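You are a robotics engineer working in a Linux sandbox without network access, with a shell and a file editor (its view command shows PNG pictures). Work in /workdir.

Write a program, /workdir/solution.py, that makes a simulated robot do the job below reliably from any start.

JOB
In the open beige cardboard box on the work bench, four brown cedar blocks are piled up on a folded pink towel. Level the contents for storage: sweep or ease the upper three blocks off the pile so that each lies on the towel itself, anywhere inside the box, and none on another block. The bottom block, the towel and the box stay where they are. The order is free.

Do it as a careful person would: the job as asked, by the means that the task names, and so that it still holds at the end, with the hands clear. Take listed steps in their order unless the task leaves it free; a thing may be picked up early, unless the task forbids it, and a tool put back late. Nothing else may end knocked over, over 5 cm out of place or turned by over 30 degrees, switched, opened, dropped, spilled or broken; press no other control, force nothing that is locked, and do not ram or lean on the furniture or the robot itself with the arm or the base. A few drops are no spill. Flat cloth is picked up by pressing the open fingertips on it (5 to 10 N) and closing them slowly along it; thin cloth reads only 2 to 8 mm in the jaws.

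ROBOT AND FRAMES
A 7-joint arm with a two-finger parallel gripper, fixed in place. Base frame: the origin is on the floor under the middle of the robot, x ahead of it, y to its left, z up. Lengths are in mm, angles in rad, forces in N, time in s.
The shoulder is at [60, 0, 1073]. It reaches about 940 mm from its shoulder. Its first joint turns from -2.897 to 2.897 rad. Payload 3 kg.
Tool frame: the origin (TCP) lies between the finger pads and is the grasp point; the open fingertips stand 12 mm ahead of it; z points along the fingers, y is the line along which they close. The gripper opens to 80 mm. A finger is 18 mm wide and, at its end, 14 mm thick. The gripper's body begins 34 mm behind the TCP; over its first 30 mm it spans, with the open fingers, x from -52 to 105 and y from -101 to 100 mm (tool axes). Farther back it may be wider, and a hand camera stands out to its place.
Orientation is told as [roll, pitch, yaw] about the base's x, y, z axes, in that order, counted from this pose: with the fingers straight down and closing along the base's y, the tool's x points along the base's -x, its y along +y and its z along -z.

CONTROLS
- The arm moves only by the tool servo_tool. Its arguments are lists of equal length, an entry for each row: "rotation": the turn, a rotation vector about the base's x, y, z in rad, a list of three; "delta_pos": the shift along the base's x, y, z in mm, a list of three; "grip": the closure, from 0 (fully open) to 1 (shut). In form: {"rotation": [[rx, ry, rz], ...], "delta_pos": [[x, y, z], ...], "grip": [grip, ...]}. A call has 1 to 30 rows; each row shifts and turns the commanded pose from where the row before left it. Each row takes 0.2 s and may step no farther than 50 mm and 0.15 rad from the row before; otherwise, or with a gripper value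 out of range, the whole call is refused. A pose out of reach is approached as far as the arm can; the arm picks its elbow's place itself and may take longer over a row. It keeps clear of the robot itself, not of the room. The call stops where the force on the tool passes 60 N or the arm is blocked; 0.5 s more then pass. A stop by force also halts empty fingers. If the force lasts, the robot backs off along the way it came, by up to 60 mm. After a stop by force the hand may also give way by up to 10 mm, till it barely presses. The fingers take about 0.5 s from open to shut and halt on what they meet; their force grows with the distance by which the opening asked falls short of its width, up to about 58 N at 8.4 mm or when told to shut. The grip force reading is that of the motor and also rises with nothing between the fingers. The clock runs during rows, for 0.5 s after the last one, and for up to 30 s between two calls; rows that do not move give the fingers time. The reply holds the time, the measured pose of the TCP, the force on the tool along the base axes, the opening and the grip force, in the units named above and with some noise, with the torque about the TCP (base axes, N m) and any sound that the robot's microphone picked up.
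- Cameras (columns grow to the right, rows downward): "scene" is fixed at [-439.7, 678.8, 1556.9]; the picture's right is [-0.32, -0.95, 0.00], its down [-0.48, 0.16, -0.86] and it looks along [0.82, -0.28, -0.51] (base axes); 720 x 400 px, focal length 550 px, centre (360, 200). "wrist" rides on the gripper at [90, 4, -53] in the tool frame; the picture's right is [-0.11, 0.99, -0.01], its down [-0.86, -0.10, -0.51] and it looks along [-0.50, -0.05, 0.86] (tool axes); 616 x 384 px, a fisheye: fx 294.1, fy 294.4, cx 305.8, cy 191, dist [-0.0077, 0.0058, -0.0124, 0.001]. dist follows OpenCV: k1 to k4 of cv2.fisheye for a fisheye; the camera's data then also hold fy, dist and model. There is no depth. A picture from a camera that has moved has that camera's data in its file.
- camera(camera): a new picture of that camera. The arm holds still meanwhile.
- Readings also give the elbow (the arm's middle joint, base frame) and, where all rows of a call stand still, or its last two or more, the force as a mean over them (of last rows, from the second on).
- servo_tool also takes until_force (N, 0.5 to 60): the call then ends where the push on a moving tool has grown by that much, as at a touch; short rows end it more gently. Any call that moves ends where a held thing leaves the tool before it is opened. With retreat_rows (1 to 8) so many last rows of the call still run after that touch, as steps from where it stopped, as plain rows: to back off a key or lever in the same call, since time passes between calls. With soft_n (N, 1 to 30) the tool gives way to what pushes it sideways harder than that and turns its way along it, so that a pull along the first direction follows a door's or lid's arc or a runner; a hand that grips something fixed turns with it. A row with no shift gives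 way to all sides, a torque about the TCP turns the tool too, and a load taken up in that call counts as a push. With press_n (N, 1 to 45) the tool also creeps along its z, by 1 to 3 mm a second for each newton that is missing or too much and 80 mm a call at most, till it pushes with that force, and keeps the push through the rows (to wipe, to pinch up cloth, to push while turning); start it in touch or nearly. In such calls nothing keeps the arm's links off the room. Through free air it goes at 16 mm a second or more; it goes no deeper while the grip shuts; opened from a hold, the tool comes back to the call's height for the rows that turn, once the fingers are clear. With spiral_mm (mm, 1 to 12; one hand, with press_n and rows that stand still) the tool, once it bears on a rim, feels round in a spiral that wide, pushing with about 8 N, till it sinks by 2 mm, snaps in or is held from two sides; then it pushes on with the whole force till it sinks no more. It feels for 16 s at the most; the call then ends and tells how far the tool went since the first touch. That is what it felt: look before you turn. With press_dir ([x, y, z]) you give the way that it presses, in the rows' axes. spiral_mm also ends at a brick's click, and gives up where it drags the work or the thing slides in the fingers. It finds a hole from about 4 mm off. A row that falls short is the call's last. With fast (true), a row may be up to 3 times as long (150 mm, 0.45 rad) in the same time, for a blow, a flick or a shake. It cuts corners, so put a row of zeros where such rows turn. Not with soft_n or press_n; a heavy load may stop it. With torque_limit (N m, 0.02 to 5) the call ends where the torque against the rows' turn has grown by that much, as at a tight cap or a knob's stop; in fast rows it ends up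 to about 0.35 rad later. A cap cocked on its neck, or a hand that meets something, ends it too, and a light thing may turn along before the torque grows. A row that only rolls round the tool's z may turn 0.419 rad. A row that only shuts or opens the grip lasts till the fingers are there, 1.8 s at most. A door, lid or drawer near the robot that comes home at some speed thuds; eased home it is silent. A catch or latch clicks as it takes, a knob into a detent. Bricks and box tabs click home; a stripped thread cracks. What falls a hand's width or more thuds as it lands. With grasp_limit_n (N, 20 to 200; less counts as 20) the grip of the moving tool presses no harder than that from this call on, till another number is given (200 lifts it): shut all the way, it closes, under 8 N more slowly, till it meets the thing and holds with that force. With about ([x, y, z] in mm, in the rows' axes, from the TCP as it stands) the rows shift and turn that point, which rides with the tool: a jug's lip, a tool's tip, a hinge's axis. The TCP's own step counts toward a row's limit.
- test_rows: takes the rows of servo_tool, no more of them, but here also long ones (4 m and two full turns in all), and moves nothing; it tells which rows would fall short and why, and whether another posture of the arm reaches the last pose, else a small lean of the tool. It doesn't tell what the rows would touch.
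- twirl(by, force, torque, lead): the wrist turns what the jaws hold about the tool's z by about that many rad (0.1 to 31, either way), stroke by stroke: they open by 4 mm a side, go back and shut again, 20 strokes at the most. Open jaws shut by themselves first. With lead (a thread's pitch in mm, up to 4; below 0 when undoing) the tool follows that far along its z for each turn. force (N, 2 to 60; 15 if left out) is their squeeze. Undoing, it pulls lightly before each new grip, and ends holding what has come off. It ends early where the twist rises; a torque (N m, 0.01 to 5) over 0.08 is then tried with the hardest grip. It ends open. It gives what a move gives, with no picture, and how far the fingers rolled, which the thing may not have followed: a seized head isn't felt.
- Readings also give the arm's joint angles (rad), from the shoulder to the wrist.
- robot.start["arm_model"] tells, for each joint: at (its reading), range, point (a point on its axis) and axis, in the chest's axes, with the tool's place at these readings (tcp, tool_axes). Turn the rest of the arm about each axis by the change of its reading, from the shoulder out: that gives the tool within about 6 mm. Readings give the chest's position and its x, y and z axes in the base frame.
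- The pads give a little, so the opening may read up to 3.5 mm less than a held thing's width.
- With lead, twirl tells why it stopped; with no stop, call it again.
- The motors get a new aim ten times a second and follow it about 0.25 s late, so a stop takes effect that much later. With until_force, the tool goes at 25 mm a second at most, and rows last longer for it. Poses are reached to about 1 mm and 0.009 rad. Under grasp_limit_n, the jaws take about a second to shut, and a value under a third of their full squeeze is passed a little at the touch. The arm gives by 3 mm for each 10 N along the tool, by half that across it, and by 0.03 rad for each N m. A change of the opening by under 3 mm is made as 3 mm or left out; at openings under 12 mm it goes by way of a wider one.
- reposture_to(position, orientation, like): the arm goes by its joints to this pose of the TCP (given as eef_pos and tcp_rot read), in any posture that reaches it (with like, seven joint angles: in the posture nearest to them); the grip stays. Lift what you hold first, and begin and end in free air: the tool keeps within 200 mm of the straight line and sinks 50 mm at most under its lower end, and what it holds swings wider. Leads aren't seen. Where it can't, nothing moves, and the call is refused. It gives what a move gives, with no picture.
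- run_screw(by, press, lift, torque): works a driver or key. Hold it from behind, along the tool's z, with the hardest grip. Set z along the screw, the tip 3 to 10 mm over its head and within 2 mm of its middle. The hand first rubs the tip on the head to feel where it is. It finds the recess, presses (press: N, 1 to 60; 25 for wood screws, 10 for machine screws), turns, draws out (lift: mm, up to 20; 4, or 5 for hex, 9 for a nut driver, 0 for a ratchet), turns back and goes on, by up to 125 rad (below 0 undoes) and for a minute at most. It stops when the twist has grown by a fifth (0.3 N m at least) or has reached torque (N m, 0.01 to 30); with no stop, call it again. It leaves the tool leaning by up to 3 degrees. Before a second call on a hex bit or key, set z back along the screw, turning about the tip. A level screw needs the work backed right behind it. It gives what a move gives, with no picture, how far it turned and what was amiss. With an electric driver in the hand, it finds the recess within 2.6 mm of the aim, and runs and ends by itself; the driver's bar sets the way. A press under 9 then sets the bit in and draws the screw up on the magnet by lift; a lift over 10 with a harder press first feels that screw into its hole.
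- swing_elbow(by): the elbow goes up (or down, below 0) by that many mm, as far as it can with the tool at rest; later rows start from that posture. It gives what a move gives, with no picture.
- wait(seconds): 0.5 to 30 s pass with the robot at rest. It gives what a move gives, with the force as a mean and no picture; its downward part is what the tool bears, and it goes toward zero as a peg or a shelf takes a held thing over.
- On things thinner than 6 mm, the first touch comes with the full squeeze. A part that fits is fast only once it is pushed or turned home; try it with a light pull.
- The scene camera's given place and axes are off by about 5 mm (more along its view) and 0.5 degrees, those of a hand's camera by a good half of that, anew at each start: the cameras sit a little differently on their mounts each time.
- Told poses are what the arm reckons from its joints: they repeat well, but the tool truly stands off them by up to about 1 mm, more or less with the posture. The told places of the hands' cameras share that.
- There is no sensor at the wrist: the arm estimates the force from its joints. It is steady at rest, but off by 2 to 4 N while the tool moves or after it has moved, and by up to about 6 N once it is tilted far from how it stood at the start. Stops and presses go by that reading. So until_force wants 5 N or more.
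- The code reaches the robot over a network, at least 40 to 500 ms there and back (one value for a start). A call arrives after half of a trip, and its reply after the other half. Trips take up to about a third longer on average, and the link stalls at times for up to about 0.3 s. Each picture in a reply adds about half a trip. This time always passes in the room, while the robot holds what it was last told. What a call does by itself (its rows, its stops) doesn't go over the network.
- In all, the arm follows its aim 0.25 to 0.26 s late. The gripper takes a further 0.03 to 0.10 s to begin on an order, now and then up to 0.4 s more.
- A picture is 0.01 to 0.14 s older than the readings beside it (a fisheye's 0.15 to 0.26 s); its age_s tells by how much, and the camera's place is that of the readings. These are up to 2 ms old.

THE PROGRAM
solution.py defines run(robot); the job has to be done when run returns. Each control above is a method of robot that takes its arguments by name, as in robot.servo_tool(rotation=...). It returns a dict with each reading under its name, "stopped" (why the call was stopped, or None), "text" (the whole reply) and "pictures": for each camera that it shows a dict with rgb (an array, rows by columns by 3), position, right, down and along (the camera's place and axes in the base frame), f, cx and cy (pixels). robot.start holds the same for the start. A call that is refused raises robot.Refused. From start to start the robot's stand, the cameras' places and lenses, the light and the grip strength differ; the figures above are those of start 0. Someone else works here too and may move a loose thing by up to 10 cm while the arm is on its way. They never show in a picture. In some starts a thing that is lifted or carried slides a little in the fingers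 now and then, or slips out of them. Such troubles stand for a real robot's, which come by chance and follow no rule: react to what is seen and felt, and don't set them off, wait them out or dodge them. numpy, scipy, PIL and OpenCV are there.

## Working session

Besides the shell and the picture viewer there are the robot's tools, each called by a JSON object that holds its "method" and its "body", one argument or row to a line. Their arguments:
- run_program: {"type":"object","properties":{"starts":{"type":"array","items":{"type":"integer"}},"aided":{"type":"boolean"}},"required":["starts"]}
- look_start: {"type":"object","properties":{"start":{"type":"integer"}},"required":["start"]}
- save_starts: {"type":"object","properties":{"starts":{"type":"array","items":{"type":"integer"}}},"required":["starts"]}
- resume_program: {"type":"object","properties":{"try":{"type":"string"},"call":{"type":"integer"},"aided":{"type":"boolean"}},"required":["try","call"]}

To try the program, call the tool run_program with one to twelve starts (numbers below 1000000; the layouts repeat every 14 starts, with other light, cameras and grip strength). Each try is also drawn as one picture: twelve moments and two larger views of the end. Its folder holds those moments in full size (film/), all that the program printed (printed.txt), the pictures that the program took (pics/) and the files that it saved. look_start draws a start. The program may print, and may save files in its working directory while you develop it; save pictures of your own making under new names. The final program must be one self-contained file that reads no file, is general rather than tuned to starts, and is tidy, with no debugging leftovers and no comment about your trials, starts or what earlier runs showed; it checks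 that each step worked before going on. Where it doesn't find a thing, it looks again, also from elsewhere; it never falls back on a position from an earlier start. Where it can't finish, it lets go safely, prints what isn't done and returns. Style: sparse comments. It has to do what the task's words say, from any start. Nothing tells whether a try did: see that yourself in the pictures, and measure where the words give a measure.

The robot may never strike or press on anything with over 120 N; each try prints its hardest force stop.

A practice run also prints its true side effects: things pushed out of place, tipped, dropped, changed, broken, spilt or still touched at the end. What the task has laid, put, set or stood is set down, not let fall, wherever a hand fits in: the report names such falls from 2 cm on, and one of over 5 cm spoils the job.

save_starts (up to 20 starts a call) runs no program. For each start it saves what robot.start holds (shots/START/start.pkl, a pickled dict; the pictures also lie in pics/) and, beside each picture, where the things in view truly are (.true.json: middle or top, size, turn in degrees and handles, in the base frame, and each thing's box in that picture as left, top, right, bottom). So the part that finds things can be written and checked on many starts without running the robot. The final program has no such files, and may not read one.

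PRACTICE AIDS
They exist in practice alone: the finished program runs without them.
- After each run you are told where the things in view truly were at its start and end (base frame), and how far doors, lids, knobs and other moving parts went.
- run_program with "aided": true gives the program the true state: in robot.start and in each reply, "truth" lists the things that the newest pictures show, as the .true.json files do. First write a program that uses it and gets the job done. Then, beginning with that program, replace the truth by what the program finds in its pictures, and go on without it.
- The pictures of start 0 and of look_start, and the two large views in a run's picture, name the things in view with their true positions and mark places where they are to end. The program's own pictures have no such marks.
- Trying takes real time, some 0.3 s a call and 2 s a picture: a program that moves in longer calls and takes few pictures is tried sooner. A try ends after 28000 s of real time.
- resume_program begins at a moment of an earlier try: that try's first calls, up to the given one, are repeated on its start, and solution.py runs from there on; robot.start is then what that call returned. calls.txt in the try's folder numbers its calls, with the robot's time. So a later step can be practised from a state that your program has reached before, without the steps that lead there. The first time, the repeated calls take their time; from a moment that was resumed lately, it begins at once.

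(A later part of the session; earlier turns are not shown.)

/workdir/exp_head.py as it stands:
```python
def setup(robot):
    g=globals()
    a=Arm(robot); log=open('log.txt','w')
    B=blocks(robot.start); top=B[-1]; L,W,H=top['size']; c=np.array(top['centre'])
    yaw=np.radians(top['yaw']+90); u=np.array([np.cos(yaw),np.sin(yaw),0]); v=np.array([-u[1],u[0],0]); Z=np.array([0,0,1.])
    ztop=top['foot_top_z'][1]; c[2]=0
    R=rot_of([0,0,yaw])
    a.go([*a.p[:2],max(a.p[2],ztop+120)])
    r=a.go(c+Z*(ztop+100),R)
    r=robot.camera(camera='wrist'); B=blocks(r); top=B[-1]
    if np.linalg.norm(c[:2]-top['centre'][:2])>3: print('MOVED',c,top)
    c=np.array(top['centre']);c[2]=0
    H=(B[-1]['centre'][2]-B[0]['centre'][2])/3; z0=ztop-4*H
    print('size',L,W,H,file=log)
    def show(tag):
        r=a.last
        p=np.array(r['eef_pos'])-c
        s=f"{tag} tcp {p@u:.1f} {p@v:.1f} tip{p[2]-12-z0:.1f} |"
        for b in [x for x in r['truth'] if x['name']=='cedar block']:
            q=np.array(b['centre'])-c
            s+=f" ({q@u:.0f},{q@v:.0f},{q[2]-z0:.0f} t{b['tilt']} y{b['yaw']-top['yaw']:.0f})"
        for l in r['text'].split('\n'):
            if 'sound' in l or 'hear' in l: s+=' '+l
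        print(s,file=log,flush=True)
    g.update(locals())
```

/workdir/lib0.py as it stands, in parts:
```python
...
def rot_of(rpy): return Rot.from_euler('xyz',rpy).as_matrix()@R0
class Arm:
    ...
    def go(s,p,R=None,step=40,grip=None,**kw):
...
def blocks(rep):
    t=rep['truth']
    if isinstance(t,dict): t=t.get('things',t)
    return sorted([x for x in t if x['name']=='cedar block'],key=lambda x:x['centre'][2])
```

{"method": "run_program", "body": {
  "starts": [4,7,10,1,8],
  "aided": true
}}

```text
start 4: the program ran to its end; ended at 16 s after 15 calls; force stops 0; side effects: none; picture: runs/004_start4/film.png
truly, at the start (base frame, mm): cedar block middle [453.0, 435.0, 1018.0], turned -87.0 degrees; folded hand towel middle [453.0, 435.0, 916.0]; cedar block middle [453.0, 435.0, 996.0], turned -87.0 degrees; cedar block middle [453.0, 435.0, 975.0], turned -87.0 degrees; cedar block middle [453.0, 435.0, 953.0], turned -87.0 degrees; keepsake box middle [453.0, 435.0, 945.0], turned -87.0 degrees
truly, at the end (base frame, mm): cedar block middle [531.0, 439.0, 962.0], turned -87.0 degrees; folded hand towel middle [453.0, 435.0, 916.0]; cedar block middle [509.0, 439.0, 962.0], turned -87.0 degrees; cedar block middle [450.0, 501.0, 953.0], turned -88.0 degrees; cedar block middle [454.0, 436.0, 955.0], turned -87.0 degrees; keepsake box middle [453.0, 435.0, 945.0], turned -87.0 degrees; spare bobbin middle [451.0, 665.0, 892.0], turned -51.0 degrees; spare bobbin middle [332.0, 640.0, 892.0], turned 12.0 degrees; thread spool middle [401.0, 716.0, 915.0], turned 33.0 degrees; food tin middle [478.0, 770.0, 933.0], turned 121.0 degrees; handkerchief middle [209.0, 643.0, 886.0], its own corners [[123.0, 568.0, 886.0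], [284.0, 557.0, 886.0], [295.0, 718.0, 886.0], [134.0, 729.0, 886.0]], 100% lying open; sewing machine needle bar middle [636.0, 758.0, 1057.0], slid to 0.0 (shut 0.0, open 26.0); sewing machine presser foot middle [638.0, 772.0, 968.0], slid to -0.0 (shut 0.0, open 5.0); sewing machine presser bar middle [639.0, 782.0, 1011.0], slid to 12.9 (shut 0.0, open 13.0); thread spool middle [389.0, 812.0, 915.0], turned 47.0 degrees; bobbin middle [738.0, 726.0, 957.0], turned -94.0 degrees
truly, parts that move: sewing machine start key slides from 0 (shut) to 2 (open) mm: -0 at the start, -0 to -0 on the way, -0 at the end; presser foot lever turns from 0 (shut) to 50 (open) degrees: 48 at the start, 48 to 48 on the way, 48 at the end; sewing machine needle bar slides from 0 (shut) to 26 (open) mm: 0 at the start, 0 to 0 on the way, 0 at the end; sewing machine presser bar slides from 0 (shut) to 13 (open) mm: 12.9 at the start, 12.9 to 12.9 on the way, 12.9 at the end; sewing machine presser foot slides from 0 (shut) to 5 (open) mm: -0 at the start, -0 to -0 on the way, -0 at the end

start 7: the program ran to its end; ended at 16 s after 15 calls; force stops 0; side effects: none; picture: runs/004_start7/film.png
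truly, at the start (base frame, mm): cedar block middle [500.0, 445.0, 1012.0], turned -96.0 degrees; folded hand towel middle [500.0, 445.0, 909.0]; cedar block middle [500.0, 445.0, 990.0], turned -96.0 degrees; cedar block middle [500.0, 445.0, 968.0], turned -96.0 degrees; cedar block middle [500.0, 445.0, 946.0], turned -96.0 degrees; food packet middle [151.0, 502.0, 964.0], turned 24.0 degrees; keepsake box middle [500.0, 445.0, 938.0], turned -96.0 degrees; spare bobbin middle [440.0, 655.0, 886.0], turned 12.0 degrees; handkerchief middle [280.0, 672.0, 879.0], its own corners [[192.0, 602.0, 879.0], [351.0, 584.0, 879.0], [369.0, 743.0, 879.0], [210.0, 760.0, 879.0]], 100% lying open; spare bobbin middle [425.0, 733.0, 886.0], turned -37.0 degrees
truly, at the end (base frame, mm): cedar block middle [548.0, 435.0, 957.0], turned -96.0 degrees; folded hand towel middle [500.0, 445.0, 909.0]; cedar block middle [449.0, 451.0, 957.0], turned -96.0 degrees; cedar block middle [505.0, 509.0, 946.0], turned -96.0 degrees; cedar block middle [501.0, 445.0, 947.0], turned -96.0 degrees; keepsake box middle [500.0, 445.0, 938.0], turned -96.0 degrees; spare bobbin middle [440.0, 655.0, 886.0], turned 12.0 degrees; thread spool middle [541.0, 725.0, 909.0], turned 7.0 degrees; spare bobbin middle [425.0, 733.0, 886.0], turned -37.0 degrees; handkerchief middle [280.0, 672.0, 879.0], its own corners [[192.0, 602.0, 879.0], [351.0, 584.0, 879.0], [369.0, 743.0, 879.0], [210.0, 760.0, 879.0]], 100% lying open; sewing machine start key middle [699.0, 747.0, 1068.0], slid to -0.0 (shut 0.0, open 2.0); thread spool middle [379.0, 771.0, 909.0], turned -59.0 degrees; sewing machine needle bar middle [707.0, 767.0, 1049.0], slid to 0.0 (shut 0.0, open 26.0); food packet middle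 [151.0, 502.0, 964.0], turned 24.0 degrees; sewing machine presser foot middle [710.0, 780.0, 960.0], slid to -0.0 (shut 0.0, open 5.0); thread spool middle [433.0, 825.0, 909.0], turned 23.0 degrees
truly, parts that move: sewing machine start key slides from 0 (shut) to 2 (open) mm: -0 at the start, -0 to -0 on the way, -0 at the end; presser foot lever turns from 0 (shut) to 50 (open) degrees: 48 at the start, 48 to 48 on the way, 48 at the end; sewing machine needle bar slides from 0 (shut) to 26 (open) mm: 0 at the start, 0 to 0 on the way, 0 at the end; sewing machine presser bar slides from 0 (shut) to 13 (open) mm: 12.8 at the start, 12.8 to 12.8 on the way, 12.8 at the end; sewing machine presser foot slides from 0 (shut) to 5 (open) mm: -0 at the start, -0 to -0 on the way, -0 at the end

start 10: the program ran to its end; ended at 15 s after 15 calls; force stops 0; side effects: none; picture: runs/004_start10/film.png
truly, at the start (base frame, mm): cedar block middle [432.0, 537.0, 788.0], turned -80.0 degrees; folded hand towel middle [432.0, 537.0, 711.0]; cedar block middle [432.0, 537.0, 773.0], turned -80.0 degrees; cedar block middle [432.0, 537.0, 758.0], turned -80.0 degrees; cedar block middle [432.0, 537.0, 743.0], turned -80.0 degrees; keepsake box middle [432.0, 537.0, 736.0], turned -80.0 degrees; spare bobbin middle [358.0, 678.0, 690.0], turned 25.0 degrees; handkerchief middle [193.0, 684.0, 685.0], its own corners [[130.0, 608.0, 685.0], [269.0, 621.0, 685.0], [256.0, 761.0, 685.0], [116.0, 747.0, 685.0]], 100% lying open; spare bobbin middle [325.0, 737.0, 690.0], turned -62.0 degrees
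truly, at the end (base frame, mm): cedar block middle [476.0, 547.0, 752.0], turned -76.0 degrees; folded hand towel middle [432.0, 537.0, 711.0]; cedar block middle [390.0, 531.0, 752.0], turned -80.0 degrees; cedar block middle [422.0, 591.0, 743.0], turned -81.0 degrees; cedar block middle [432.0, 539.0, 744.0], turned -80.0 degrees; keepsake box middle [432.0, 537.0, 736.0], turned -80.0 degrees; spare bobbin middle [358.0, 678.0, 690.0], turned 25.0 degrees; spare bobbin middle [325.0, 737.0, 690.0], turned -62.0 degrees; thread spool middle [423.0, 790.0, 707.0], turned 27.0 degrees; sewing machine start key middle [539.0, 824.0, 851.0], slid to -0.0 (shut 0.0, open 2.0); handkerchief middle [193.0, 684.0, 685.0], its own corners [[130.0, 608.0, 685.0], [269.0, 621.0, 685.0], [256.0, 761.0, 685.0], [116.0, 747.0, 685.0]], 100% lying open; thread spool middle [330.0, 821.0, 707.0], turned 48.0 degrees; presser foot lever middle [495.0, 849.0, 858.0], turned to 48.0 degrees (shut 0.0, open 50.0); sewing machine needle bar middle [542.0, 843.0, 834.0], slid to 0.0 (shut 0.0, open 22.0); thread spool middle [233.0, 780.0, 707.0], turned 1.0 degrees; sewing machine presser foot middle [542.0, 855.0, 756.0], slid to -0.0 (shut 0.0, open 5.0)
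truly, parts that move: sewing machine start key slides from 0 (shut) to 2 (open) mm: -0 at the start, -0 to -0 on the way, -0 at the end; presser foot lever turns from 0 (shut) to 50 (open) degrees: 48 at the start, 48 to 48 on the way, 48 at the end; sewing machine needle bar slides from 0 (shut) to 22 (open) mm: 0 at the start, 0 to 0 on the way, 0 at the end; sewing machine presser bar slides from 0 (shut) to 12 (open) mm: 11.2 at the start, 11.2 to 11.2 on the way, 11.2 at the end; sewing machine presser foot slides from 0 (shut) to 5 (open) mm: -0 at the start, -0 to -0 on the way, -0 at the end

start 1: the program ran to its end; ended at 26 s after 15 calls; force stops 0; side effects: none; picture: runs/004_start1/film.png
truly, at the start (base frame, mm): cedar block middle [447.0, 441.0, 846.0], turned -97.0 degrees; folded hand towel middle [447.0, 440.0, 765.0]; cedar block middle [447.0, 440.0, 830.0], turned -98.0 degrees; cedar block middle [447.0, 440.0, 814.0], turned -98.0 degrees; cedar block middle [447.0, 440.0, 798.0], turned -98.0 degrees; keepsake box middle [447.0, 440.0, 790.0], turned -98.0 degrees; spare bobbin middle [402.0, 628.0, 743.0], turned -26.0 degrees; spare bobbin middle [346.0, 631.0, 743.0], turned -59.0 degrees
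truly, at the end (base frame, mm): cedar block middle [496.0, 437.0, 809.0], turned -94.0 degrees; folded hand towel middle [447.0, 440.0, 765.0]; cedar block middle [400.0, 447.0, 809.0], turned -97.0 degrees; cedar block middle [450.0, 499.0, 797.0], turned -97.0 degrees; cedar block middle [447.0, 441.0, 799.0], turned -97.0 degrees; keepsake box middle [447.0, 440.0, 790.0], turned -98.0 degrees; spare bobbin middle [402.0, 628.0, 743.0], turned -26.0 degrees; spare bobbin middle [346.0, 631.0, 743.0], turned -59.0 degrees; thread spool middle [450.0, 707.0, 763.0], turned 17.0 degrees; thread spool middle [351.0, 706.0, 763.0], turned -49.0 degrees; handkerchief middle [236.0, 641.0, 738.0], its own corners [[160.0, 574.0, 738.0], [303.0, 565.0, 738.0], [313.0, 708.0, 738.0], [170.0, 717.0, 738.0]], 100% lying open; sewing machine needle bar middle [615.0, 743.0, 890.0], slid to 0.0 (shut 0.0, open 23.0); sewing machine presser foot middle [618.0, 755.0, 811.0], slid to -0.0 (shut 0.0, open 5.0); sewing machine presser bar middle [618.0, 764.0, 849.0], slid to 11.5 (shut 0.0, open 12.0); thread cone middle [760.0, 610.0, 792.0], turned 70.0 degrees; bobbin middle [706.0, 714.0, 801.0], turned -94.0 degrees
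truly, parts that move: sewing machine start key slides from 0 (shut) to 2 (open) mm: -0 at the start, -0 to -0 on the way, -0 at the end; presser foot lever turns from 0 (shut) to 50 (open) degrees: 48 at the start, 48 to 48 on the way, 48 at the end; sewing machine needle bar slides from 0 (shut) to 23 (open) mm: 0 at the start, 0 to 0 on the way, 0 at the end; sewing machine presser bar slides from 0 (shut) to 12 (open) mm: 11.5 at the start, 11.5 to 11.5 on the way, 11.5 at the end; sewing machine presser foot slides from 0 (shut) to 5 (open) mm: -0 at the start, -0 to -0 on the way, -0 at the end

start 8: the program ran to its end; ended at 16 s after 15 calls; force stops 0; side effects: none; picture: runs/004_start8/film.png
truly, at the start (base frame, mm): cedar block middle [432.0, 491.0, 934.0], turned -98.0 degrees; folded hand towel middle [432.0, 491.0, 839.0]; cedar block middle [432.0, 491.0, 914.0], turned -98.0 degrees; cedar block middle [432.0, 491.0, 895.0], turned -98.0 degrees; handkerchief middle [187.0, 675.0, 810.0], its own corners [[109.0, 597.0, 810.0], [265.0, 597.0, 810.0], [265.0, 753.0, 810.0], [109.0, 752.0, 810.0]], 100% lying open; cedar block middle [432.0, 491.0, 875.0], turned -98.0 degrees
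truly, at the end (base frame, mm): cedar block middle [480.0, 483.0, 884.0], turned -98.0 degrees; folded hand towel middle [432.0, 491.0, 839.0]; cedar block middle [373.0, 503.0, 884.0], turned -99.0 degrees; cedar block middle [439.0, 556.0, 875.0], turned -98.0 degrees; cedar block middle [432.0, 492.0, 876.0], turned -98.0 degrees; keepsake box middle [432.0, 491.0, 867.0], turned -98.0 degrees; spare bobbin middle [405.0, 683.0, 816.0], turned -51.0 degrees; spare bobbin middle [349.0, 714.0, 816.0], turned 37.0 degrees; thread spool middle [364.0, 783.0, 837.0], turned 21.0 degrees; sewing machine start key middle [584.0, 793.0, 994.0], slid to -0.0 (shut 0.0, open 2.0); handkerchief middle [187.0, 675.0, 810.0], its own corners [[109.0, 597.0, 810.0], [265.0, 597.0, 810.0], [265.0, 753.0, 810.0], [109.0, 752.0, 810.0]], 100% lying open; presser foot lever middle [538.0, 825.0, 1003.0], turned to 48.0 degrees (shut 0.0, open 50.0); sewing machine needle bar middle [590.0, 813.0, 975.0], slid to 0.0 (shut 0.0, open 25.0); thread spool middle [400.0, 842.0, 837.0], turned -32.0 degrees; sewing machine presser foot middle [591.0, 827.0, 889.0], slid to -0.0 (shut 0.0, open 5.0); sewing machine presser bar middle [591.0, 837.0, 931.0], slid to 12.5 (shut 0.0, open 13.0)
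truly, parts that move: sewing machine start key slides from 0 (shut) to 2 (open) mm: -0 at the start, -0 to -0 on the way, -0 at the end; presser foot lever turns from 0 (shut) to 50 (open) degrees: 48 at the start, 48 to 48 on the way, 48 at the end; sewing machine needle bar slides from 0 (shut) to 25 (open) mm: 0 at the start, 0 to 0 on the way, 0 at the end; sewing machine presser bar slides from 0 (shut) to 13 (open) mm: 12.5 at the start, 12.5 to 12.5 on the way, 12.5 at the end; sewing machine presser foot slides from 0 (shut) to 5 (open) mm: -0 at the start, -0 to -0 on the way, -0 at the end
```

```bash
cd /workdir; cat > logs.sh <<'E'
n=$(ls runs | cut -d_ -f1 | sort | tail -1)
for d in runs/${n}_*; do echo $d; cat $d/${1:-log.txt}; done
E
bash logs.sh
```

```text
runs/004_start1
size 51.0 36.0 16.0
pre tcp -46.9 -0.2 tip54.8 | (0,0,56 t0 y0) (0,-1,40 t0 y-1) (0,-1,24 t0 y-1) (0,-1,8 t0 y-1)
0 tcp 23.0 0.7 tip54.5 | (49,2,18 t88 y3) (1,0,40 t1 y0) (1,-1,24 t1 y0) (0,-1,8 t1 y0)
pre tcp 46.7 0.1 tip38.9 | (49,2,18 t88 y3) (1,0,40 t1 y0) (1,-1,24 t1 y0) (0,-1,8 t1 y0)
1 tcp -23.1 -0.4 tip38.6 | (49,2,19 t89 y3) (-47,0,19 t88 y0) (-3,-0,24 t0 y-1) (0,-1,8 t0 y0)
pre tcp -0.4 -59.0 tip22.9 | (49,2,19 t89 y3) (-47,0,19 t88 y0) (-3,-0,24 t0 y-1) (0,-1,8 t0 y0)
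2 tcp 0.7 26.3 tip22.4 | (49,2,19 t89 y3) (-47,0,19 t88 y0) (-4,58,7 t3 y0) (0,0,9 t0 y0)
runs/004_start10
size 45.0 31.0 15.0
pre tcp -44.8 0.5 tip51.7 | (0,0,52 t0 y0) (0,0,37 t0 y0) (0,0,22 t0 y0) (0,0,7 t0 y0)
0 tcp 22.1 -0.0 tip50.7 | (45,2,16 t88 y3) (1,1,37 t1 y0) (1,1,22 t1 y0) (0,0,7 t1 y0)
pre tcp 45.0 -0.2 tip36.1 | (45,2,16 t88 y3) (1,1,37 t1 y0) (1,1,22 t1 y0) (0,0,7 t1 y0)
1 tcp -21.9 -0.2 tip36.2 | (45,2,16 t89 y4) (-42,1,16 t88 y0) (0,0,23 t0 y-1) (0,0,7 t0 y0)
pre tcp 0.6 -56.8 tip21.6 | (45,2,16 t89 y4) (-42,1,16 t88 y0) (0,0,23 t0 y-1) (0,0,7 t0 y0)
2 tcp 0.6 23.8 tip20.7 | (45,2,16 t89 y4) (-42,1,16 t89 y0) (-0,55,7 t1 y-1) (0,2,8 t1 y0)
runs/004_start4
size 51.0 36.0 21.666666666666668
pre tcp -46.8 0.5 tip73.7 | (0,0,76 t0 y0) (0,0,54 t0 y0) (0,0,33 t0 y0) (0,0,11 t0 y0)
0 tcp 24.6 -0.8 tip73.7 | (78,-0,20 t88 y0) (56,1,20 t90 y0) (0,0,33 t1 y0) (1,-0,12 t1 y0)
pre tcp 46.6 -0.1 tip52.3 | (78,-0,20 t88 y0) (56,1,20 t90 y0) (0,0,34 t1 y0) (1,-0,12 t1 y0)
1 tcp -24.0 -0.4 tip52.2 | (78,-0,20 t88 y0) (56,1,20 t90 y0) (0,0,34 t1 y0) (1,-0,12 t1 y0)
pre tcp 0.3 -59.2 tip31.7 | (78,-0,20 t88 y0) (56,1,20 t90 y0) (0,0,34 t1 y0) (1,-0,12 t1 y0)
2 tcp 0.2 26.4 tip30.6 | (78,-0,20 t89 y0) (56,1,20 t90 y0) (-0,67,12 t8 y-1) (1,1,13 t1 y0)
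runs/004_start7
size 57.0 40.0 22.0
pre tcp -48.5 -0.3 tip75.8 | (0,0,77 t0 y0) (0,0,55 t0 y0) (0,0,33 t0 y0) (0,0,11 t0 y0)
0 tcp 25.6 0.1 tip75.1 | (48,-5,21 t86 y0) (1,-1,55 t2 y0) (1,0,33 t2 y0) (0,0,11 t2 y0)
pre tcp 49.4 -0.0 tip53.7 | (48,-5,21 t86 y0) (1,-1,55 t1 y0) (1,0,33 t1 y0) (1,0,11 t1 y0)
1 tcp -26.6 -0.5 tip52.9 | (49,-5,22 t87 y0) (-51,-0,22 t87 y0) (-2,-0,34 t0 y1) (1,0,12 t0 y0)
pre tcp -0.0 -62.8 tip30.0 | (49,-5,22 t87 y0) (-51,-0,22 t87 y0) (-2,-0,34 t0 y1) (1,0,12 t0 y0)
2 tcp -0.1 29.7 tip32.2 | (49,-5,22 t87 y0) (-51,1,22 t87 y0) (-2,65,11 t5 y0) (1,0,12 t1 y0)
runs/004_start8
size 50.0 35.0 19.666666666666668
pre tcp -45.9 0.7 tip66.6 | (0,0,69 t0 y0) (0,0,49 t0 y0) (0,0,30 t0 y0) (0,0,10 t0 y0)
0 tcp 23.6 0.2 tip67.6 | (49,-1,19 t88 y0) (0,0,50 t1 y0) (0,0,30 t1 y0) (0,0,11 t1 y0)
pre tcp 47.1 0.4 tip48.2 | (49,-1,19 t87 y0) (1,0,50 t1 y0) (0,0,30 t1 y0) (0,0,10 t1 y0)
1 tcp -24.2 0.1 tip47.4 | (49,-1,19 t88 y0) (-60,3,19 t89 y0) (-1,1,30 t0 y0) (0,0,11 t0 y0)
pre tcp 0.1 -58.3 tip28.6 | (49,-1,19 t88 y0) (-60,3,19 t89 y0) (-1,1,30 t0 y0) (0,0,11 t0 y0)
2 tcp 0.7 26.2 tip27.9 | (49,-1,19 t88 y0) (-60,4,19 t90 y-1) (-2,66,10 t9 y0) (-0,1,11 t1 y0)
```

```bash
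cd /workdir; cat lib0.py exp_head.py > solution.py; cat >> solution.py <<'E'
import os
def run(robot):
    setup(robot)
    print(os.getcwd(), os.path.exists('/workdir/lib0.py'))
    slope=0.25
    for k,d in enumerate((u,-u)):
        half=W/2; f=9
        z=ztop-H*(k+1)+H*0.42+12
        s=c-d*(half+f+20)
        a.go(s+Z*(ztop+30),grip=1.0)
        r=a.go(s+Z*(z-20*slope),step=15); show('pre')
        r=a.go(c+d*(half-f+15)+Z*(z+slope*(W+15)),step=45); show(k)
        if k==0:a.go(np.array(r['eef_pos'])+Z*20)
E
```

```text
(no output)
```

{"method": "run_program", "body": {
  "starts": [4,18,32,46],
  "aided": true
}}

```text
start 4: the program ran to its end; ended at 10 s after 10 calls; force stops 0; side effects: none; picture: runs/005_start4/film.png
truly, at the start (base frame, mm): cedar block middle [453.0, 435.0, 1018.0], turned -87.0 degrees; folded hand towel middle [453.0, 435.0, 916.0]; cedar block middle [453.0, 435.0, 996.0], turned -87.0 degrees; cedar block middle [453.0, 435.0, 975.0], turned -87.0 degrees; cedar block middle [453.0, 435.0, 953.0], turned -87.0 degrees; keepsake box middle [453.0, 435.0, 945.0], turned -87.0 degrees
truly, at the end (base frame, mm): cedar block middle [534.0, 439.0, 962.0], turned -87.0 degrees; folded hand towel middle [453.0, 435.0, 916.0]; cedar block middle [512.0, 438.0, 962.0], turned -87.0 degrees; cedar block middle [454.0, 435.0, 976.0], turned -87.0 degrees; cedar block middle [454.0, 435.0, 954.0], turned -87.0 degrees; keepsake box middle [453.0, 435.0, 945.0], turned -87.0 degrees; spare bobbin middle [451.0, 665.0, 892.0], turned -51.0 degrees; thread spool middle [401.0, 716.0, 915.0], turned 33.0 degrees; handkerchief middle [209.0, 643.0, 886.0], its own corners [[123.0, 568.0, 886.0], [284.0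, 557.0, 886.0], [295.0, 718.0, 886.0], [134.0, 729.0, 886.0]], 100% lying open; food tin middle [478.0, 770.0, 933.0], turned 121.0 degrees; sewing machine needle bar middle [636.0, 758.0, 1057.0], slid to 0.0 (shut 0.0, open 26.0); thread spool middle [389.0, 812.0, 915.0], turned 47.0 degrees; sewing machine presser foot middle [638.0, 772.0, 968.0], slid to -0.0 (shut 0.0, open 5.0); sewing machine presser bar middle [639.0, 782.0, 1011.0], slid to 12.9 (shut 0.0, open 13.0); bobbin middle [738.0, 726.0, 957.0], turned -94.0 degrees; denim patch middle [851.0, 431.0, 887.0], its own corners [[767.0, 373.0, 886.0], [915.0, 359.0, 890.0], [933.0, 485.0, 886.0], [784.0, 499.0, 886.0]], 100% lying open
truly, parts that move: sewing machine start key slides from 0 (shut) to 2 (open) mm: -0 at the start, -0 to -0 on the way, -0 at the end; presser foot lever turns from 0 (shut) to 50 (open) degrees: 48 at the start, 48 to 48 on the way, 48 at the end; sewing machine needle bar slides from 0 (shut) to 26 (open) mm: 0 at the start, 0 to 0 on the way, 0 at the end; sewing machine presser bar slides from 0 (shut) to 13 (open) mm: 12.9 at the start, 12.9 to 12.9 on the way, 12.9 at the end; sewing machine presser foot slides from 0 (shut) to 5 (open) mm: -0 at the start, -0 to -0 on the way, -0 at the end
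/workdir/runs/005_start4 True

start 18: the program ran to its end; ended at 11 s after 10 calls; force stops 0; side effects: none; picture: runs/005_start18/film.png
truly, at the start (base frame, mm): cedar block middle [453.0, 435.0, 1018.0], turned -87.0 degrees; folded hand towel middle [453.0, 435.0, 916.0]; cedar block middle [453.0, 435.0, 996.0], turned -87.0 degrees; cedar block middle [453.0, 435.0, 975.0], turned -87.0 degrees; cedar block middle [453.0, 435.0, 953.0], turned -87.0 degrees; keepsake box middle [453.0, 435.0, 945.0], turned -87.0 degrees; spare bobbin middle [332.0, 640.0, 892.0], turned 12.0 degrees; handkerchief middle [209.0, 643.0, 886.0], its own corners [[123.0, 568.0, 886.0], [284.0, 557.0, 886.0], [295.0, 718.0, 886.0], [134.0, 729.0, 886.0]], 100% lying open; spare bobbin middle [451.0, 665.0, 892.0], turned -51.0 degrees; thread spool middle [401.0, 716.0, 915.0], turned 33.0 degrees; food tin middle [478.0, 769.0, 933.0], turned 121.0 degrees; thread spool middle [300.0, 808.0, 915.0], turned 27.0 degrees; thread spool middle [389.0, 812.0, 915.0], turned 47.0 degrees; tape measure middle [216.0, 820.0, 923.0], turned -67.0 degrees; presser foot lever middle [583.0, 774.0, 1086.0], turned to 48.0 degrees (shut 0.0, open 50.0); sewing machine start key middle [629.0, 737.0, 1077.0], slid to -0.0 (shut 0.0, open 2.0)
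truly, at the end (base frame, mm): cedar block middle [489.0, 437.0, 961.0], turned -87.0 degrees; folded hand towel middle [453.0, 435.0, 916.0]; cedar block middle [417.0, 434.0, 962.0], turned -87.0 degrees; cedar block middle [453.0, 435.0, 975.0], turned -88.0 degrees; keepsake box middle [453.0, 435.0, 945.0], turned -87.0 degrees; spare bobbin middle [332.0, 640.0, 892.0], turned 12.0 degrees; spare bobbin middle [451.0, 665.0, 892.0], turned -51.0 degrees; thread spool middle [401.0, 716.0, 915.0], turned 33.0 degrees; handkerchief middle [209.0, 643.0, 886.0], its own corners [[123.0, 568.0, 886.0], [284.0, 557.0, 886.0], [295.0, 718.0, 886.0], [134.0, 729.0, 886.0]], 100% lying open; food tin middle [478.0, 769.0, 933.0], turned 121.0 degrees; sewing machine start key middle [629.0, 737.0, 1077.0], slid to -0.0 (shut 0.0, open 2.0); presser foot lever middle [583.0, 774.0, 1086.0], turned to 48.0 degrees (shut 0.0, open 50.0); sewing machine needle bar middle [636.0, 758.0, 1057.0], slid to 0.0 (shut 0.0, open 26.0); thread spool middle [389.0, 812.0, 915.0], turned 47.0 degrees; sewing machine presser foot middle [639.0, 772.0, 968.0], slid to -0.0 (shut 0.0, open 5.0); thread spool middle [300.0, 808.0, 915.0], turned 27.0 degrees
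truly, parts that move: presser foot lever turns from 0 (shut) to 50 (open) degrees: 48 at the start, 48 to 48 on the way, 48 at the end; sewing machine start key slides from 0 (shut) to 2 (open) mm: -0 at the start, -0 to -0 on the way, -0 at the end; sewing machine needle bar slides from 0 (shut) to 26 (open) mm: 0 at the start, 0 to 0 on the way, 0 at the end; sewing machine presser bar slides from 0 (shut) to 13 (open) mm: 12.9 at the start, 12.9 to 12.9 on the way, 12.9 at the end; sewing machine presser foot slides from 0 (shut) to 5 (open) mm: -0 at the start, -0 to -0 on the way, -0 at the end
/workdir/runs/005_start18 True

start 32: the program ran to its end; ended at 14 s after 10 calls; force stops 0; side effects: none; picture: runs/005_start32/film.png
truly, at the start (base frame, mm): cedar block middle [453.0, 435.0, 1018.0], turned -87.0 degrees; folded hand towel middle [453.0, 435.0, 916.0]; cedar block middle [453.0, 435.0, 996.0], turned -87.0 degrees; cedar block middle [453.0, 435.0, 975.0], turned -87.0 degrees; cedar block middle [453.0, 435.0, 953.0], turned -87.0 degrees; keepsake box middle [453.0, 435.0, 945.0], turned -87.0 degrees
truly, at the end (base frame, mm): cedar block middle [494.0, 436.0, 962.0], turned -87.0 degrees; folded hand towel middle [453.0, 435.0, 916.0]; cedar block middle [407.0, 434.0, 962.0], turned -87.0 degrees; cedar block middle [449.0, 435.0, 975.0], turned -87.0 degrees; cedar block middle [453.0, 435.0, 953.0], turned -87.0 degrees; keepsake box middle [453.0, 435.0, 945.0], turned -87.0 degrees; spare bobbin middle [332.0, 640.0, 892.0], turned 12.0 degrees; spare bobbin middle [451.0, 665.0, 892.0], turned -51.0 degrees; thread spool middle [401.0, 716.0, 915.0], turned 33.0 degrees; handkerchief middle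 [209.0, 643.0, 886.0], its own corners [[123.0, 568.0, 886.0], [284.0, 557.0, 886.0], [295.0, 718.0, 886.0], [134.0, 729.0, 886.0]], 100% lying open; food tin middle [478.0, 769.0, 933.0], turned 121.0 degrees; sewing machine start key middle [629.0, 737.0, 1077.0], slid to -0.0 (shut 0.0, open 2.0); presser foot lever middle [583.0, 774.0, 1086.0], turned to 48.0 degrees (shut 0.0, open 50.0); sewing machine needle bar middle [636.0, 758.0, 1057.0], slid to 0.0 (shut 0.0, open 26.0); thread spool middle [389.0, 812.0, 915.0], turned 47.0 degrees; sewing machine presser foot middle [639.0, 772.0, 968.0], slid to -0.0 (shut 0.0, open 5.0)
truly, parts that move: sewing machine start key slides from 0 (shut) to 2 (open) mm: -0 at the start, -0 to -0 on the way, -0 at the end; presser foot lever turns from 0 (shut) to 50 (open) degrees: 48 at the start, 48 to 48 on the way, 48 at the end; sewing machine needle bar slides from 0 (shut) to 26 (open) mm: 0 at the start, 0 to 0 on the way, 0 at the end; sewing machine presser bar slides from 0 (shut) to 13 (open) mm: 12.9 at the start, 12.9 to 12.9 on the way, 12.9 at the end; sewing machine presser foot slides from 0 (shut) to 5 (open) mm: -0 at the start, -0 to -0 on the way, -0 at the end
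/workdir/runs/005_start32 True

start 46: the program ran to its end; ended at 11 s after 10 calls; force stops 0; side effects: none; picture: runs/005_start46/film.png
truly, at the start (base frame, mm): cedar block middle [453.0, 435.0, 1018.0], turned -87.0 degrees; folded hand towel middle [453.0, 435.0, 916.0]; cedar block middle [453.0, 435.0, 996.0], turned -87.0 degrees; cedar block middle [453.0, 435.0, 975.0], turned -87.0 degrees; cedar block middle [453.0, 435.0, 953.0], turned -87.0 degrees; keepsake box middle [453.0, 435.0, 945.0], turned -87.0 degrees; spare bobbin middle [332.0, 640.0, 892.0], turned 12.0 degrees; spare bobbin middle [451.0, 665.0, 892.0], turned -51.0 degrees
truly, at the end (base frame, mm): cedar block middle [533.0, 439.0, 963.0], turned -87.0 degrees; folded hand towel middle [453.0, 435.0, 916.0]; cedar block middle [415.0, 434.0, 962.0], turned -87.0 degrees; cedar block middle [447.0, 435.0, 975.0], turned -88.0 degrees; cedar block middle [454.0, 435.0, 954.0], turned -87.0 degrees; keepsake box middle [453.0, 435.0, 945.0], turned -87.0 degrees; spare bobbin middle [332.0, 640.0, 892.0], turned 12.0 degrees; spare bobbin middle [451.0, 665.0, 892.0], turned -51.0 degrees; thread spool middle [401.0, 716.0, 915.0], turned 33.0 degrees; handkerchief middle [209.0, 643.0, 886.0], its own corners [[123.0, 568.0, 886.0], [284.0, 557.0, 886.0], [295.0, 718.0, 886.0], [134.0, 729.0, 886.0]], 100% lying open; food tin middle [478.0, 769.0, 933.0], turned 121.0 degrees; sewing machine start key middle [629.0, 737.0, 1077.0], slid to -0.0 (shut 0.0, open 2.0); presser foot lever middle [583.0, 774.0, 1086.0], turned to 48.0 degrees (shut 0.0, open 50.0); sewing machine needle bar middle [636.0, 758.0, 1057.0], slid to 0.0 (shut 0.0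, open 26.0); thread spool middle [389.0, 812.0, 915.0], turned 47.0 degrees; sewing machine presser foot middle [639.0, 772.0, 968.0], slid to -0.0 (shut 0.0, open 5.0)
truly, parts that move: sewing machine start key slides from 0 (shut) to 2 (open) mm: -0 at the start, -0 to -0 on the way, -0 at the end; presser foot lever turns from 0 (shut) to 50 (open) degrees: 48 at the start, 48 to 48 on the way, 48 at the end; sewing machine needle bar slides from 0 (shut) to 26 (open) mm: 0 at the start, 0 to 0 on the way, 0 at the end; sewing machine presser bar slides from 0 (shut) to 13 (open) mm: 12.9 at the start, 12.9 to 12.9 on the way, 12.9 at the end; sewing machine presser foot slides from 0 (shut) to 5 (open) mm: -0 at the start, -0 to -0 on the way, -0 at the end
/workdir/runs/005_start46 True
```

```bash
cd /workdir; bash logs.sh
```

```text
runs/005_start18
size 51.0 36.0 21.666666666666668
pre tcp -47.0 -1.0 tip68.9 | (0,0,76 t0 y0) (0,0,54 t0 y0) (0,0,33 t0 y0) (0,0,11 t0 y0)
0 tcp 24.1 1.0 tip87.6 | (36,0,19 t84 y0) (6,-0,54 t3 y1) (1,-0,33 t3 y0) (0,0,11 t3 y0)
pre tcp 47.1 0.1 tip47.6 | (36,0,19 t84 y0) (5,-0,54 t3 y1) (1,-0,32 t3 y0) (0,0,11 t3 y0)
1 tcp -24.0 -0.3 tip64.7 | (36,0,19 t85 y0) (-35,1,20 t86 y0) (0,0,33 t1 y-1) (0,0,11 t1 y-1)
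runs/005_start32
size 51.0 36.0 21.666666666666668
pre tcp -46.7 -0.5 tip69.7 | (0,0,76 t0 y0) (0,0,54 t0 y0) (0,0,33 t0 y0) (0,0,11 t0 y0)
0 tcp 24.2 0.2 tip86.2 | (41,-1,19 t86 y0) (-1,0,54 t1 y0) (-1,0,33 t1 y0) (0,0,11 t1 y0)
pre tcp 46.1 -0.4 tip47.0 | (41,-1,19 t86 y0) (-1,0,55 t1 y0) (-1,0,33 t1 y0) (0,0,11 t1 y0)
1 tcp -23.5 -0.6 tip64.9 | (41,-1,20 t87 y0) (-46,1,20 t87 y0) (-4,0,33 t0 y0) (0,0,11 t0 y0)
runs/005_start4
size 51.0 36.0 21.666666666666668
pre tcp -46.8 0.6 tip68.6 | (0,0,76 t0 y0) (0,0,54 t0 y0) (0,0,33 t0 y0) (0,0,11 t0 y0)
0 tcp 24.6 -0.2 tip87.0 | (81,-0,20 t89 y0) (59,-0,20 t90 y0) (1,-0,34 t1 y0) (1,-0,12 t1 y0)
pre tcp 47.2 0.1 tip47.0 | (81,-0,20 t89 y0) (59,-0,20 t90 y0) (1,-0,34 t1 y0) (1,-0,12 t1 y0)
1 tcp -24.6 -0.3 tip65.3 | (81,-0,20 t89 y0) (59,-0,20 t90 y0) (1,-0,34 t1 y0) (1,-0,12 t1 y0)
runs/005_start46
size 51.0 36.0 21.666666666666668
pre tcp -46.7 -0.2 tip69.2 | (0,0,76 t0 y0) (0,0,54 t0 y0) (0,0,33 t0 y0) (0,0,11 t0 y0)
0 tcp 24.5 0.6 tip87.0 | (79,-0,21 t89 y0) (10,-1,55 t2 y0) (1,-0,33 t2 y0) (0,0,11 t2 y0)
pre tcp 47.4 0.2 tip47.0 | (80,-0,21 t89 y0) (10,-1,54 t2 y0) (1,-0,33 t2 y0) (0,0,11 t2 y0)
1 tcp -24.2 0.3 tip65.2 | (80,-0,21 t89 y0) (-38,1,20 t86 y0) (-6,0,33 t1 y-1) (1,-0,12 t1 y0)
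```

```bash
cd /workdir; echo 0 > /tmp/variant; chmod 666 /tmp/variant; cat lib0.py exp_head.py > solution.py; cat >> solution.py <<'E'
import os
def run(robot):
    var=int(os.path.basename(os.getcwd())[:3])-6
    setup(robot)
    print('variant',var,file=log)
    for k,d in enumerate((u,-u)):
        half=W/2; f=9
        z=ztop-H*(k+1)+H*0.35+12
        if var<2:
            s=c-d*(half+f+45)
            a.go(s+Z*(ztop+30),grip=1.0)
            r=a.go(s+Z*z,step=15); show('pre')
            r=a.go(c+d*(half-f+18)+Z*z,step=(50,100)[var],fast=var==1); show(k)
        else:
            ang=np.radians(35); dd=Rot.from_rotvec(Z*ang).apply(d); Rr=rot_of([0,0,yaw+ang])
            s=c-dd*(32+f+20)
            a.go(s+Z*(ztop+30),Rr,grip=1.0)
            r=a.go(s+Z*z,step=15); show('pre')
            r=a.go(c+dd*(half-f+15)+Z*z,step=45); show(k)
        if k==0:a.go(np.array(r['eef_pos'])+Z*20)
E
```

```text
(no output)
```

{"method": "run_program", "body": {
  "starts": [4],
  "aided": true
}}

```text
start 4: the program ran to its end; ended at 11 s after 10 calls; force stops 0; side effects: the hand isn't clear of cedar; picture: runs/006_start4/film.png
truly, at the start (base frame, mm): cedar block middle [453.0, 435.0, 1018.0], turned -87.0 degrees; folded hand towel middle [453.0, 435.0, 916.0]; cedar block middle [453.0, 435.0, 996.0], turned -87.0 degrees; cedar block middle [453.0, 435.0, 975.0], turned -87.0 degrees; cedar block middle [453.0, 435.0, 953.0], turned -87.0 degrees; keepsake box middle [453.0, 435.0, 945.0], turned -87.0 degrees
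truly, at the end (base frame, mm): cedar block middle [540.0, 441.0, 962.0], turned -87.0 degrees; folded hand towel middle [453.0, 435.0, 916.0]; cedar block middle [513.0, 440.0, 962.0], turned -88.0 degrees; cedar block middle [453.0, 435.0, 976.0], turned -87.0 degrees; cedar block middle [453.0, 435.0, 954.0], turned -87.0 degrees; keepsake box middle [453.0, 435.0, 945.0], turned -87.0 degrees; spare bobbin middle [451.0, 665.0, 892.0], turned -51.0 degrees; thread spool middle [401.0, 716.0, 915.0], turned 33.0 degrees; handkerchief middle [209.0, 643.0, 886.0], its own corners [[123.0, 568.0, 886.0], [284.0, 557.0, 886.0], [295.0, 718.0, 886.0], [134.0, 729.0, 886.0]], 100% lying open; food tin middle [478.0, 770.0, 933.0], turned 121.0 degrees; thread spool middle [389.0, 812.0, 915.0], turned 47.0 degrees; sewing machine presser foot middle [638.0, 772.0, 968.0], slid to -0.0 (shut 0.0, open 5.0); denim patch middle [851.0, 431.0, 887.0], its own corners [[767.0, 373.0, 886.0], [915.0, 359.0, 890.0], [933.0, 485.0, 886.0], [784.0, 499.0, 886.0]], 100% lying open
truly, parts that move: sewing machine start key slides from 0 (shut) to 2 (open) mm: -0 at the start, -0 to -0 on the way, -0 at the end; presser foot lever turns from 0 (shut) to 50 (open) degrees: 48 at the start, 48 to 48 on the way, 48 at the end; sewing machine needle bar slides from 0 (shut) to 26 (open) mm: 0 at the start, 0 to 0 on the way, 0 at the end; sewing machine presser bar slides from 0 (shut) to 13 (open) mm: 12.9 at the start, 12.9 to 12.9 on the way, 12.9 at the end; sewing machine presser foot slides from 0 (shut) to 5 (open) mm: -0 at the start, -0 to -0 on the way, -0 at the end
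```

{"method": "run_program", "body": {
  "starts": [4],
  "aided": true
}}

```text
start 4: the program ran to its end; ended at 11 s after 10 calls; force stops 0; side effects: the hand isn't clear of cedar; picture: runs/007_start4/film.png
truly, at the start (base frame, mm): cedar block middle [453.0, 435.0, 1018.0], turned -87.0 degrees; folded hand towel middle [453.0, 435.0, 916.0]; cedar block middle [453.0, 435.0, 996.0], turned -87.0 degrees; cedar block middle [453.0, 435.0, 975.0], turned -87.0 degrees; cedar block middle [453.0, 435.0, 953.0], turned -87.0 degrees; keepsake box middle [453.0, 435.0, 945.0], turned -87.0 degrees
truly, at the end (base frame, mm): cedar block middle [562.0, 443.0, 961.0], turned -88.0 degrees; folded hand towel middle [453.0, 435.0, 916.0]; cedar block middle [374.0, 433.0, 963.0], turned -84.0 degrees; cedar block middle [453.0, 435.0, 976.0], turned -87.0 degrees; cedar block middle [453.0, 435.0, 954.0], turned -87.0 degrees; keepsake box middle [453.0, 435.0, 945.0], turned -87.0 degrees; spare bobbin middle [451.0, 665.0, 892.0], turned -51.0 degrees; thread spool middle [401.0, 716.0, 915.0], turned 33.0 degrees; handkerchief middle [209.0, 643.0, 886.0], its own corners [[123.0, 568.0, 886.0], [284.0, 557.0, 886.0], [295.0, 718.0, 886.0], [134.0, 729.0, 886.0]], 100% lying open; food tin middle [478.0, 770.0, 933.0], turned 121.0 degrees; thread spool middle [389.0, 812.0, 915.0], turned 47.0 degrees; sewing machine presser foot middle [638.0, 772.0, 968.0], slid to -0.0 (shut 0.0, open 5.0); bobbin middle [738.0, 726.0, 957.0], turned -94.0 degrees; denim patch middle [851.0, 431.0, 887.0], its own corners [[767.0, 373.0, 886.0], [915.0, 359.0, 890.0], [933.0, 485.0, 886.0], [784.0, 499.0, 886.0]], 100% lying open
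truly, parts that move: sewing machine start key slides from 0 (shut) to 2 (open) mm: -0 at the start, -0 to -0 on the way, -0 at the end; presser foot lever turns from 0 (shut) to 50 (open) degrees: 48 at the start, 48 to 48 on the way, 48 at the end; sewing machine needle bar slides from 0 (shut) to 26 (open) mm: 0 at the start, 0 to 0 on the way, 0 at the end; sewing machine presser bar slides from 0 (shut) to 13 (open) mm: 12.9 at the start, 12.9 to 12.9 on the way, 12.9 at the end; sewing machine presser foot slides from 0 (shut) to 5 (open) mm: -0 at the start, -0 to -0 on the way, -0 at the end
```

{"method": "run_program", "body": {
  "starts": [4],
  "aided": true
}}

```text
start 4: the program ran to its end; ended at 11 s after 10 calls; force stops 0; side effects: the hand isn't clear of cedar; picture: runs/008_start4/film.png
truly, at the start (base frame, mm): cedar block middle [453.0, 435.0, 1018.0], turned -87.0 degrees; folded hand towel middle [453.0, 435.0, 916.0]; cedar block middle [453.0, 435.0, 996.0], turned -87.0 degrees; cedar block middle [453.0, 435.0, 975.0], turned -87.0 degrees; cedar block middle [453.0, 435.0, 953.0], turned -87.0 degrees; keepsake box middle [453.0, 435.0, 945.0], turned -87.0 degrees
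truly, at the end (base frame, mm): cedar block middle [496.0, 492.0, 962.0], turned -72.0 degrees; folded hand towel middle [453.0, 435.0, 916.0]; cedar block middle [408.0, 387.0, 962.0], turned -67.0 degrees; cedar block middle [453.0, 435.0, 976.0], turned -86.0 degrees; cedar block middle [453.0, 435.0, 954.0], turned -86.0 degrees; keepsake box middle [453.0, 435.0, 945.0], turned -87.0 degrees; spare bobbin middle [451.0, 665.0, 892.0], turned -51.0 degrees; thread spool middle [401.0, 716.0, 915.0], turned 33.0 degrees; food tin middle [478.0, 770.0, 933.0], turned 121.0 degrees; thread spool middle [389.0, 812.0, 915.0], turned 47.0 degrees; thread spool middle [300.0, 808.0, 915.0], turned 27.0 degrees; denim patch middle [851.0, 431.0, 887.0], its own corners [[767.0, 373.0, 886.0], [915.0, 359.0, 890.0], [933.0, 485.0, 886.0], [784.0, 499.0, 886.0]], 100% lying open
truly, parts that move: sewing machine start key slides from 0 (shut) to 2 (open) mm: -0 at the start, -0 to -0 on the way, -0 at the end; presser foot lever turns from 0 (shut) to 50 (open) degrees: 48 at the start, 48 to 48 on the way, 48 at the end; sewing machine needle bar slides from 0 (shut) to 26 (open) mm: 0 at the start, 0 to 0 on the way, 0 at the end; sewing machine presser bar slides from 0 (shut) to 13 (open) mm: 12.9 at the start, 12.9 to 12.9 on the way, 12.9 at the end; sewing machine presser foot slides from 0 (shut) to 5 (open) mm: -0 at the start, -0 to -0 on the way, -0 at the end
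```

```bash
cd /workdir; cat runs/00[678]*/log.txt
```

```text
size 51.0 36.0 21.666666666666668
variant 0
pre tcp -71.8 0.8 tip72.3 | (0,0,76 t0 y0) (0,0,54 t0 y0) (0,0,33 t0 y0) (0,0,11 t0 y0)
0 tcp 27.1 -0.6 tip72.9 | (86,1,21 t88 y0) (59,2,20 t90 y-1) (0,0,34 t1 y0) (0,0,12 t1 y0)
pre tcp 72.0 0.5 tip51.7 | (87,1,20 t88 y0) (60,2,20 t91 y-1) (0,0,34 t1 y0) (0,0,12 t1 y0)
1 tcp -26.6 -0.1 tip50.4 | (87,1,20 t88 y0) (60,2,20 t91 y-1) (0,0,34 t1 y0) (0,0,12 t1 y0)
size 51.0 36.0 21.666666666666668
variant 1
pre tcp -71.8 0.8 tip72.3 | (0,0,76 t0 y0) (0,0,54 t0 y0) (0,0,33 t0 y0) (0,0,11 t0 y0)
0 tcp 27.2 -1.0 tip72.4 | (109,2,19 t103 y-1) (3,-0,55 t1 y-2) (1,-0,33 t1 y-1) (-1,0,11 t1 y0)
pre tcp 72.3 0.0 tip51.1 | (109,2,19 t102 y-1) (3,-0,55 t1 y-2) (1,-0,33 t1 y-1) (-1,0,11 t1 y0)
1 tcp -26.1 0.6 tip51.2 | (109,2,19 t102 y-1) (-79,2,21 t89 y3) (0,0,34 t0 y0) (0,0,12 t0 y0)
size 51.0 36.0 21.666666666666668
variant 2
pre tcp -49.7 -34.5 tip72.5 | (0,0,76 t0 y0) (0,0,54 t0 y0) (0,0,33 t0 y0) (0,0,11 t0 y0)
0 tcp 20.2 13.7 tip72.6 | (46,55,20 t89 y16) (0,1,55 t1 y1) (0,1,33 t1 y0) (0,1,11 t1 y0)
pre tcp 50.2 35.0 tip50.8 | (46,55,20 t89 y16) (0,1,55 t1 y1) (0,1,33 t1 y0) (0,1,11 t1 y0)
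1 tcp -20.1 -13.9 tip51.0 | (46,55,20 t90 y15) (-47,-46,20 t89 y20) (0,0,34 t0 y1) (0,0,12 t0 y1)
```

```bash
cd /workdir; cat lib0.py > solution.py; cat >> solution.py <<'E'
import pickle
Z=np.array([0,0,1.])
def run(robot):
    a=Arm(robot); log=open('log.txt','w'); data=[]
    w=robot.start['pictures']['wrist']
    Cm=a.R.T@np.array([w['right'],w['down'],w['along']]).T; Cm=Rot.from_matrix(Cm).as_matrix(); cp=a.R.T@(np.array(w['position'])-a.p)
    B=blocks(robot.start); top=B[-1]; L,W,H=top['size']; c=np.array(top['centre'])
    yaw=np.radians(top['yaw']+90); u=np.array([np.cos(yaw),np.sin(yaw),0]); v=np.array([-u[1],u[0],0])
    ztop=top['foot_top_z'][1]; c[2]=0; z0=ztop-4*H
    def shot(tag,cam,y,tilt=0.52):
        R=rot_of([0,tilt,y])
        a.go(cam-R@cp,R,grip=0)
        e=np.linalg.norm(cam-R@cp-a.last['eef_pos'])
        if e>3: print('short',tag,e,file=log)
        robot.wait(seconds=0.5)
        r=robot.camera(camera='wrist'); data.append((tag,r['pictures']['wrist'],r['truth']))
        return r
    def show(tag):
        r=a.last
        p=np.array(r['eef_pos'])-c
        s=f"{tag} tcp {p@u:.1f} {p@v:.1f} tip{p[2]-12-z0:.1f} j7 {r['joint angles'][6]} |"
        for b in [x for x in r['truth'] if x['name']=='cedar block']:
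            q=np.array(b['centre'])-c
            s+=f" ({q@u:.0f},{q@v:.0f},{q[2]-z0:.0f} t{b['tilt']} y{b['yaw']-top['yaw']:.0f})"
        print(s,file=log,flush=True)
    a.go([*a.p[:2],1230])
    a.go([400,350,1230],rot_of([0,0,1.6]))
    shot('high',np.array([420,380,1300.]),np.pi); shot('high',np.array([500,450,1300.]),np.pi)
    def survey(tag):
        for d in (u,v,-u,-v,0*u): r=shot(tag,c+Z*(z0+225)+45*d,yaw+np.pi)
        show(tag); return r
    r=survey('s0'); B=blocks(r)
    if np.linalg.norm(c[:2]-B[-1]['centre'][:2])>3: print('MOVED',c,B)
    for y in (np.pi,np.pi/2):
        d=np.array([np.cos(y+yaw),np.sin(y+yaw),0])
        shot('cal',c+Z*(ztop+125)-72*d,yaw+y,0)
    shot('cal',c+Z*(z0+225),yaw+np.pi/2)
    def hand(ang): return rot_of([0,0,(ang-0.9)%np.pi+0.9])
    for k,ang in enumerate((0.55,-0.55,np.pi)):
        z=ztop-H*(k+1)+H*0.38+12
        dd=Rot.from_rotvec(Z*ang).apply(u)
        s=c-dd*(W/2+9+25)
        a.go(s+Z*(ztop+35),hand(yaw+ang),grip=1.0)
        a.go(s+Z*z,step=15)
        r=a.go(c+dd*(W/2-9+15)+Z*z,step=45); show(k)
        a.go(np.array(r['eef_pos'])+Z*60)
        r=survey(f's{k+1}')
    for b in blocks(r):
        if abs(b['tilt']-90)<25:
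            q=np.array(b['centre']);q[2]=0; ang=np.radians(b['yaw']+90); dd=np.array([np.cos(ang),np.sin(ang),0])
            if dd@(q-c)<0: dd=-dd
            s=q-dd*(H/2+9+8); z=z0+W-8+12
            a.go(s+Z*(z+50),hand(ang),grip=1.); a.go(s+Z*z,step=15)
            a.go(q+dd*(H/2)+Z*z,step=8); show('tip'); a.go(q+Z*(z+50))
    survey('s4')
    for i in range(4):
        r=robot.servo_tool(rotation=[[0,0,0]],delta_pos=[[0,0,5*(i>0)]],grip=[0]); print(r['eef_pos'],r['tcp_rot'],file=log)
    log.close()
    pickle.dump(data,open('data.pkl','wb'))
E
```

```text
(no output)
```

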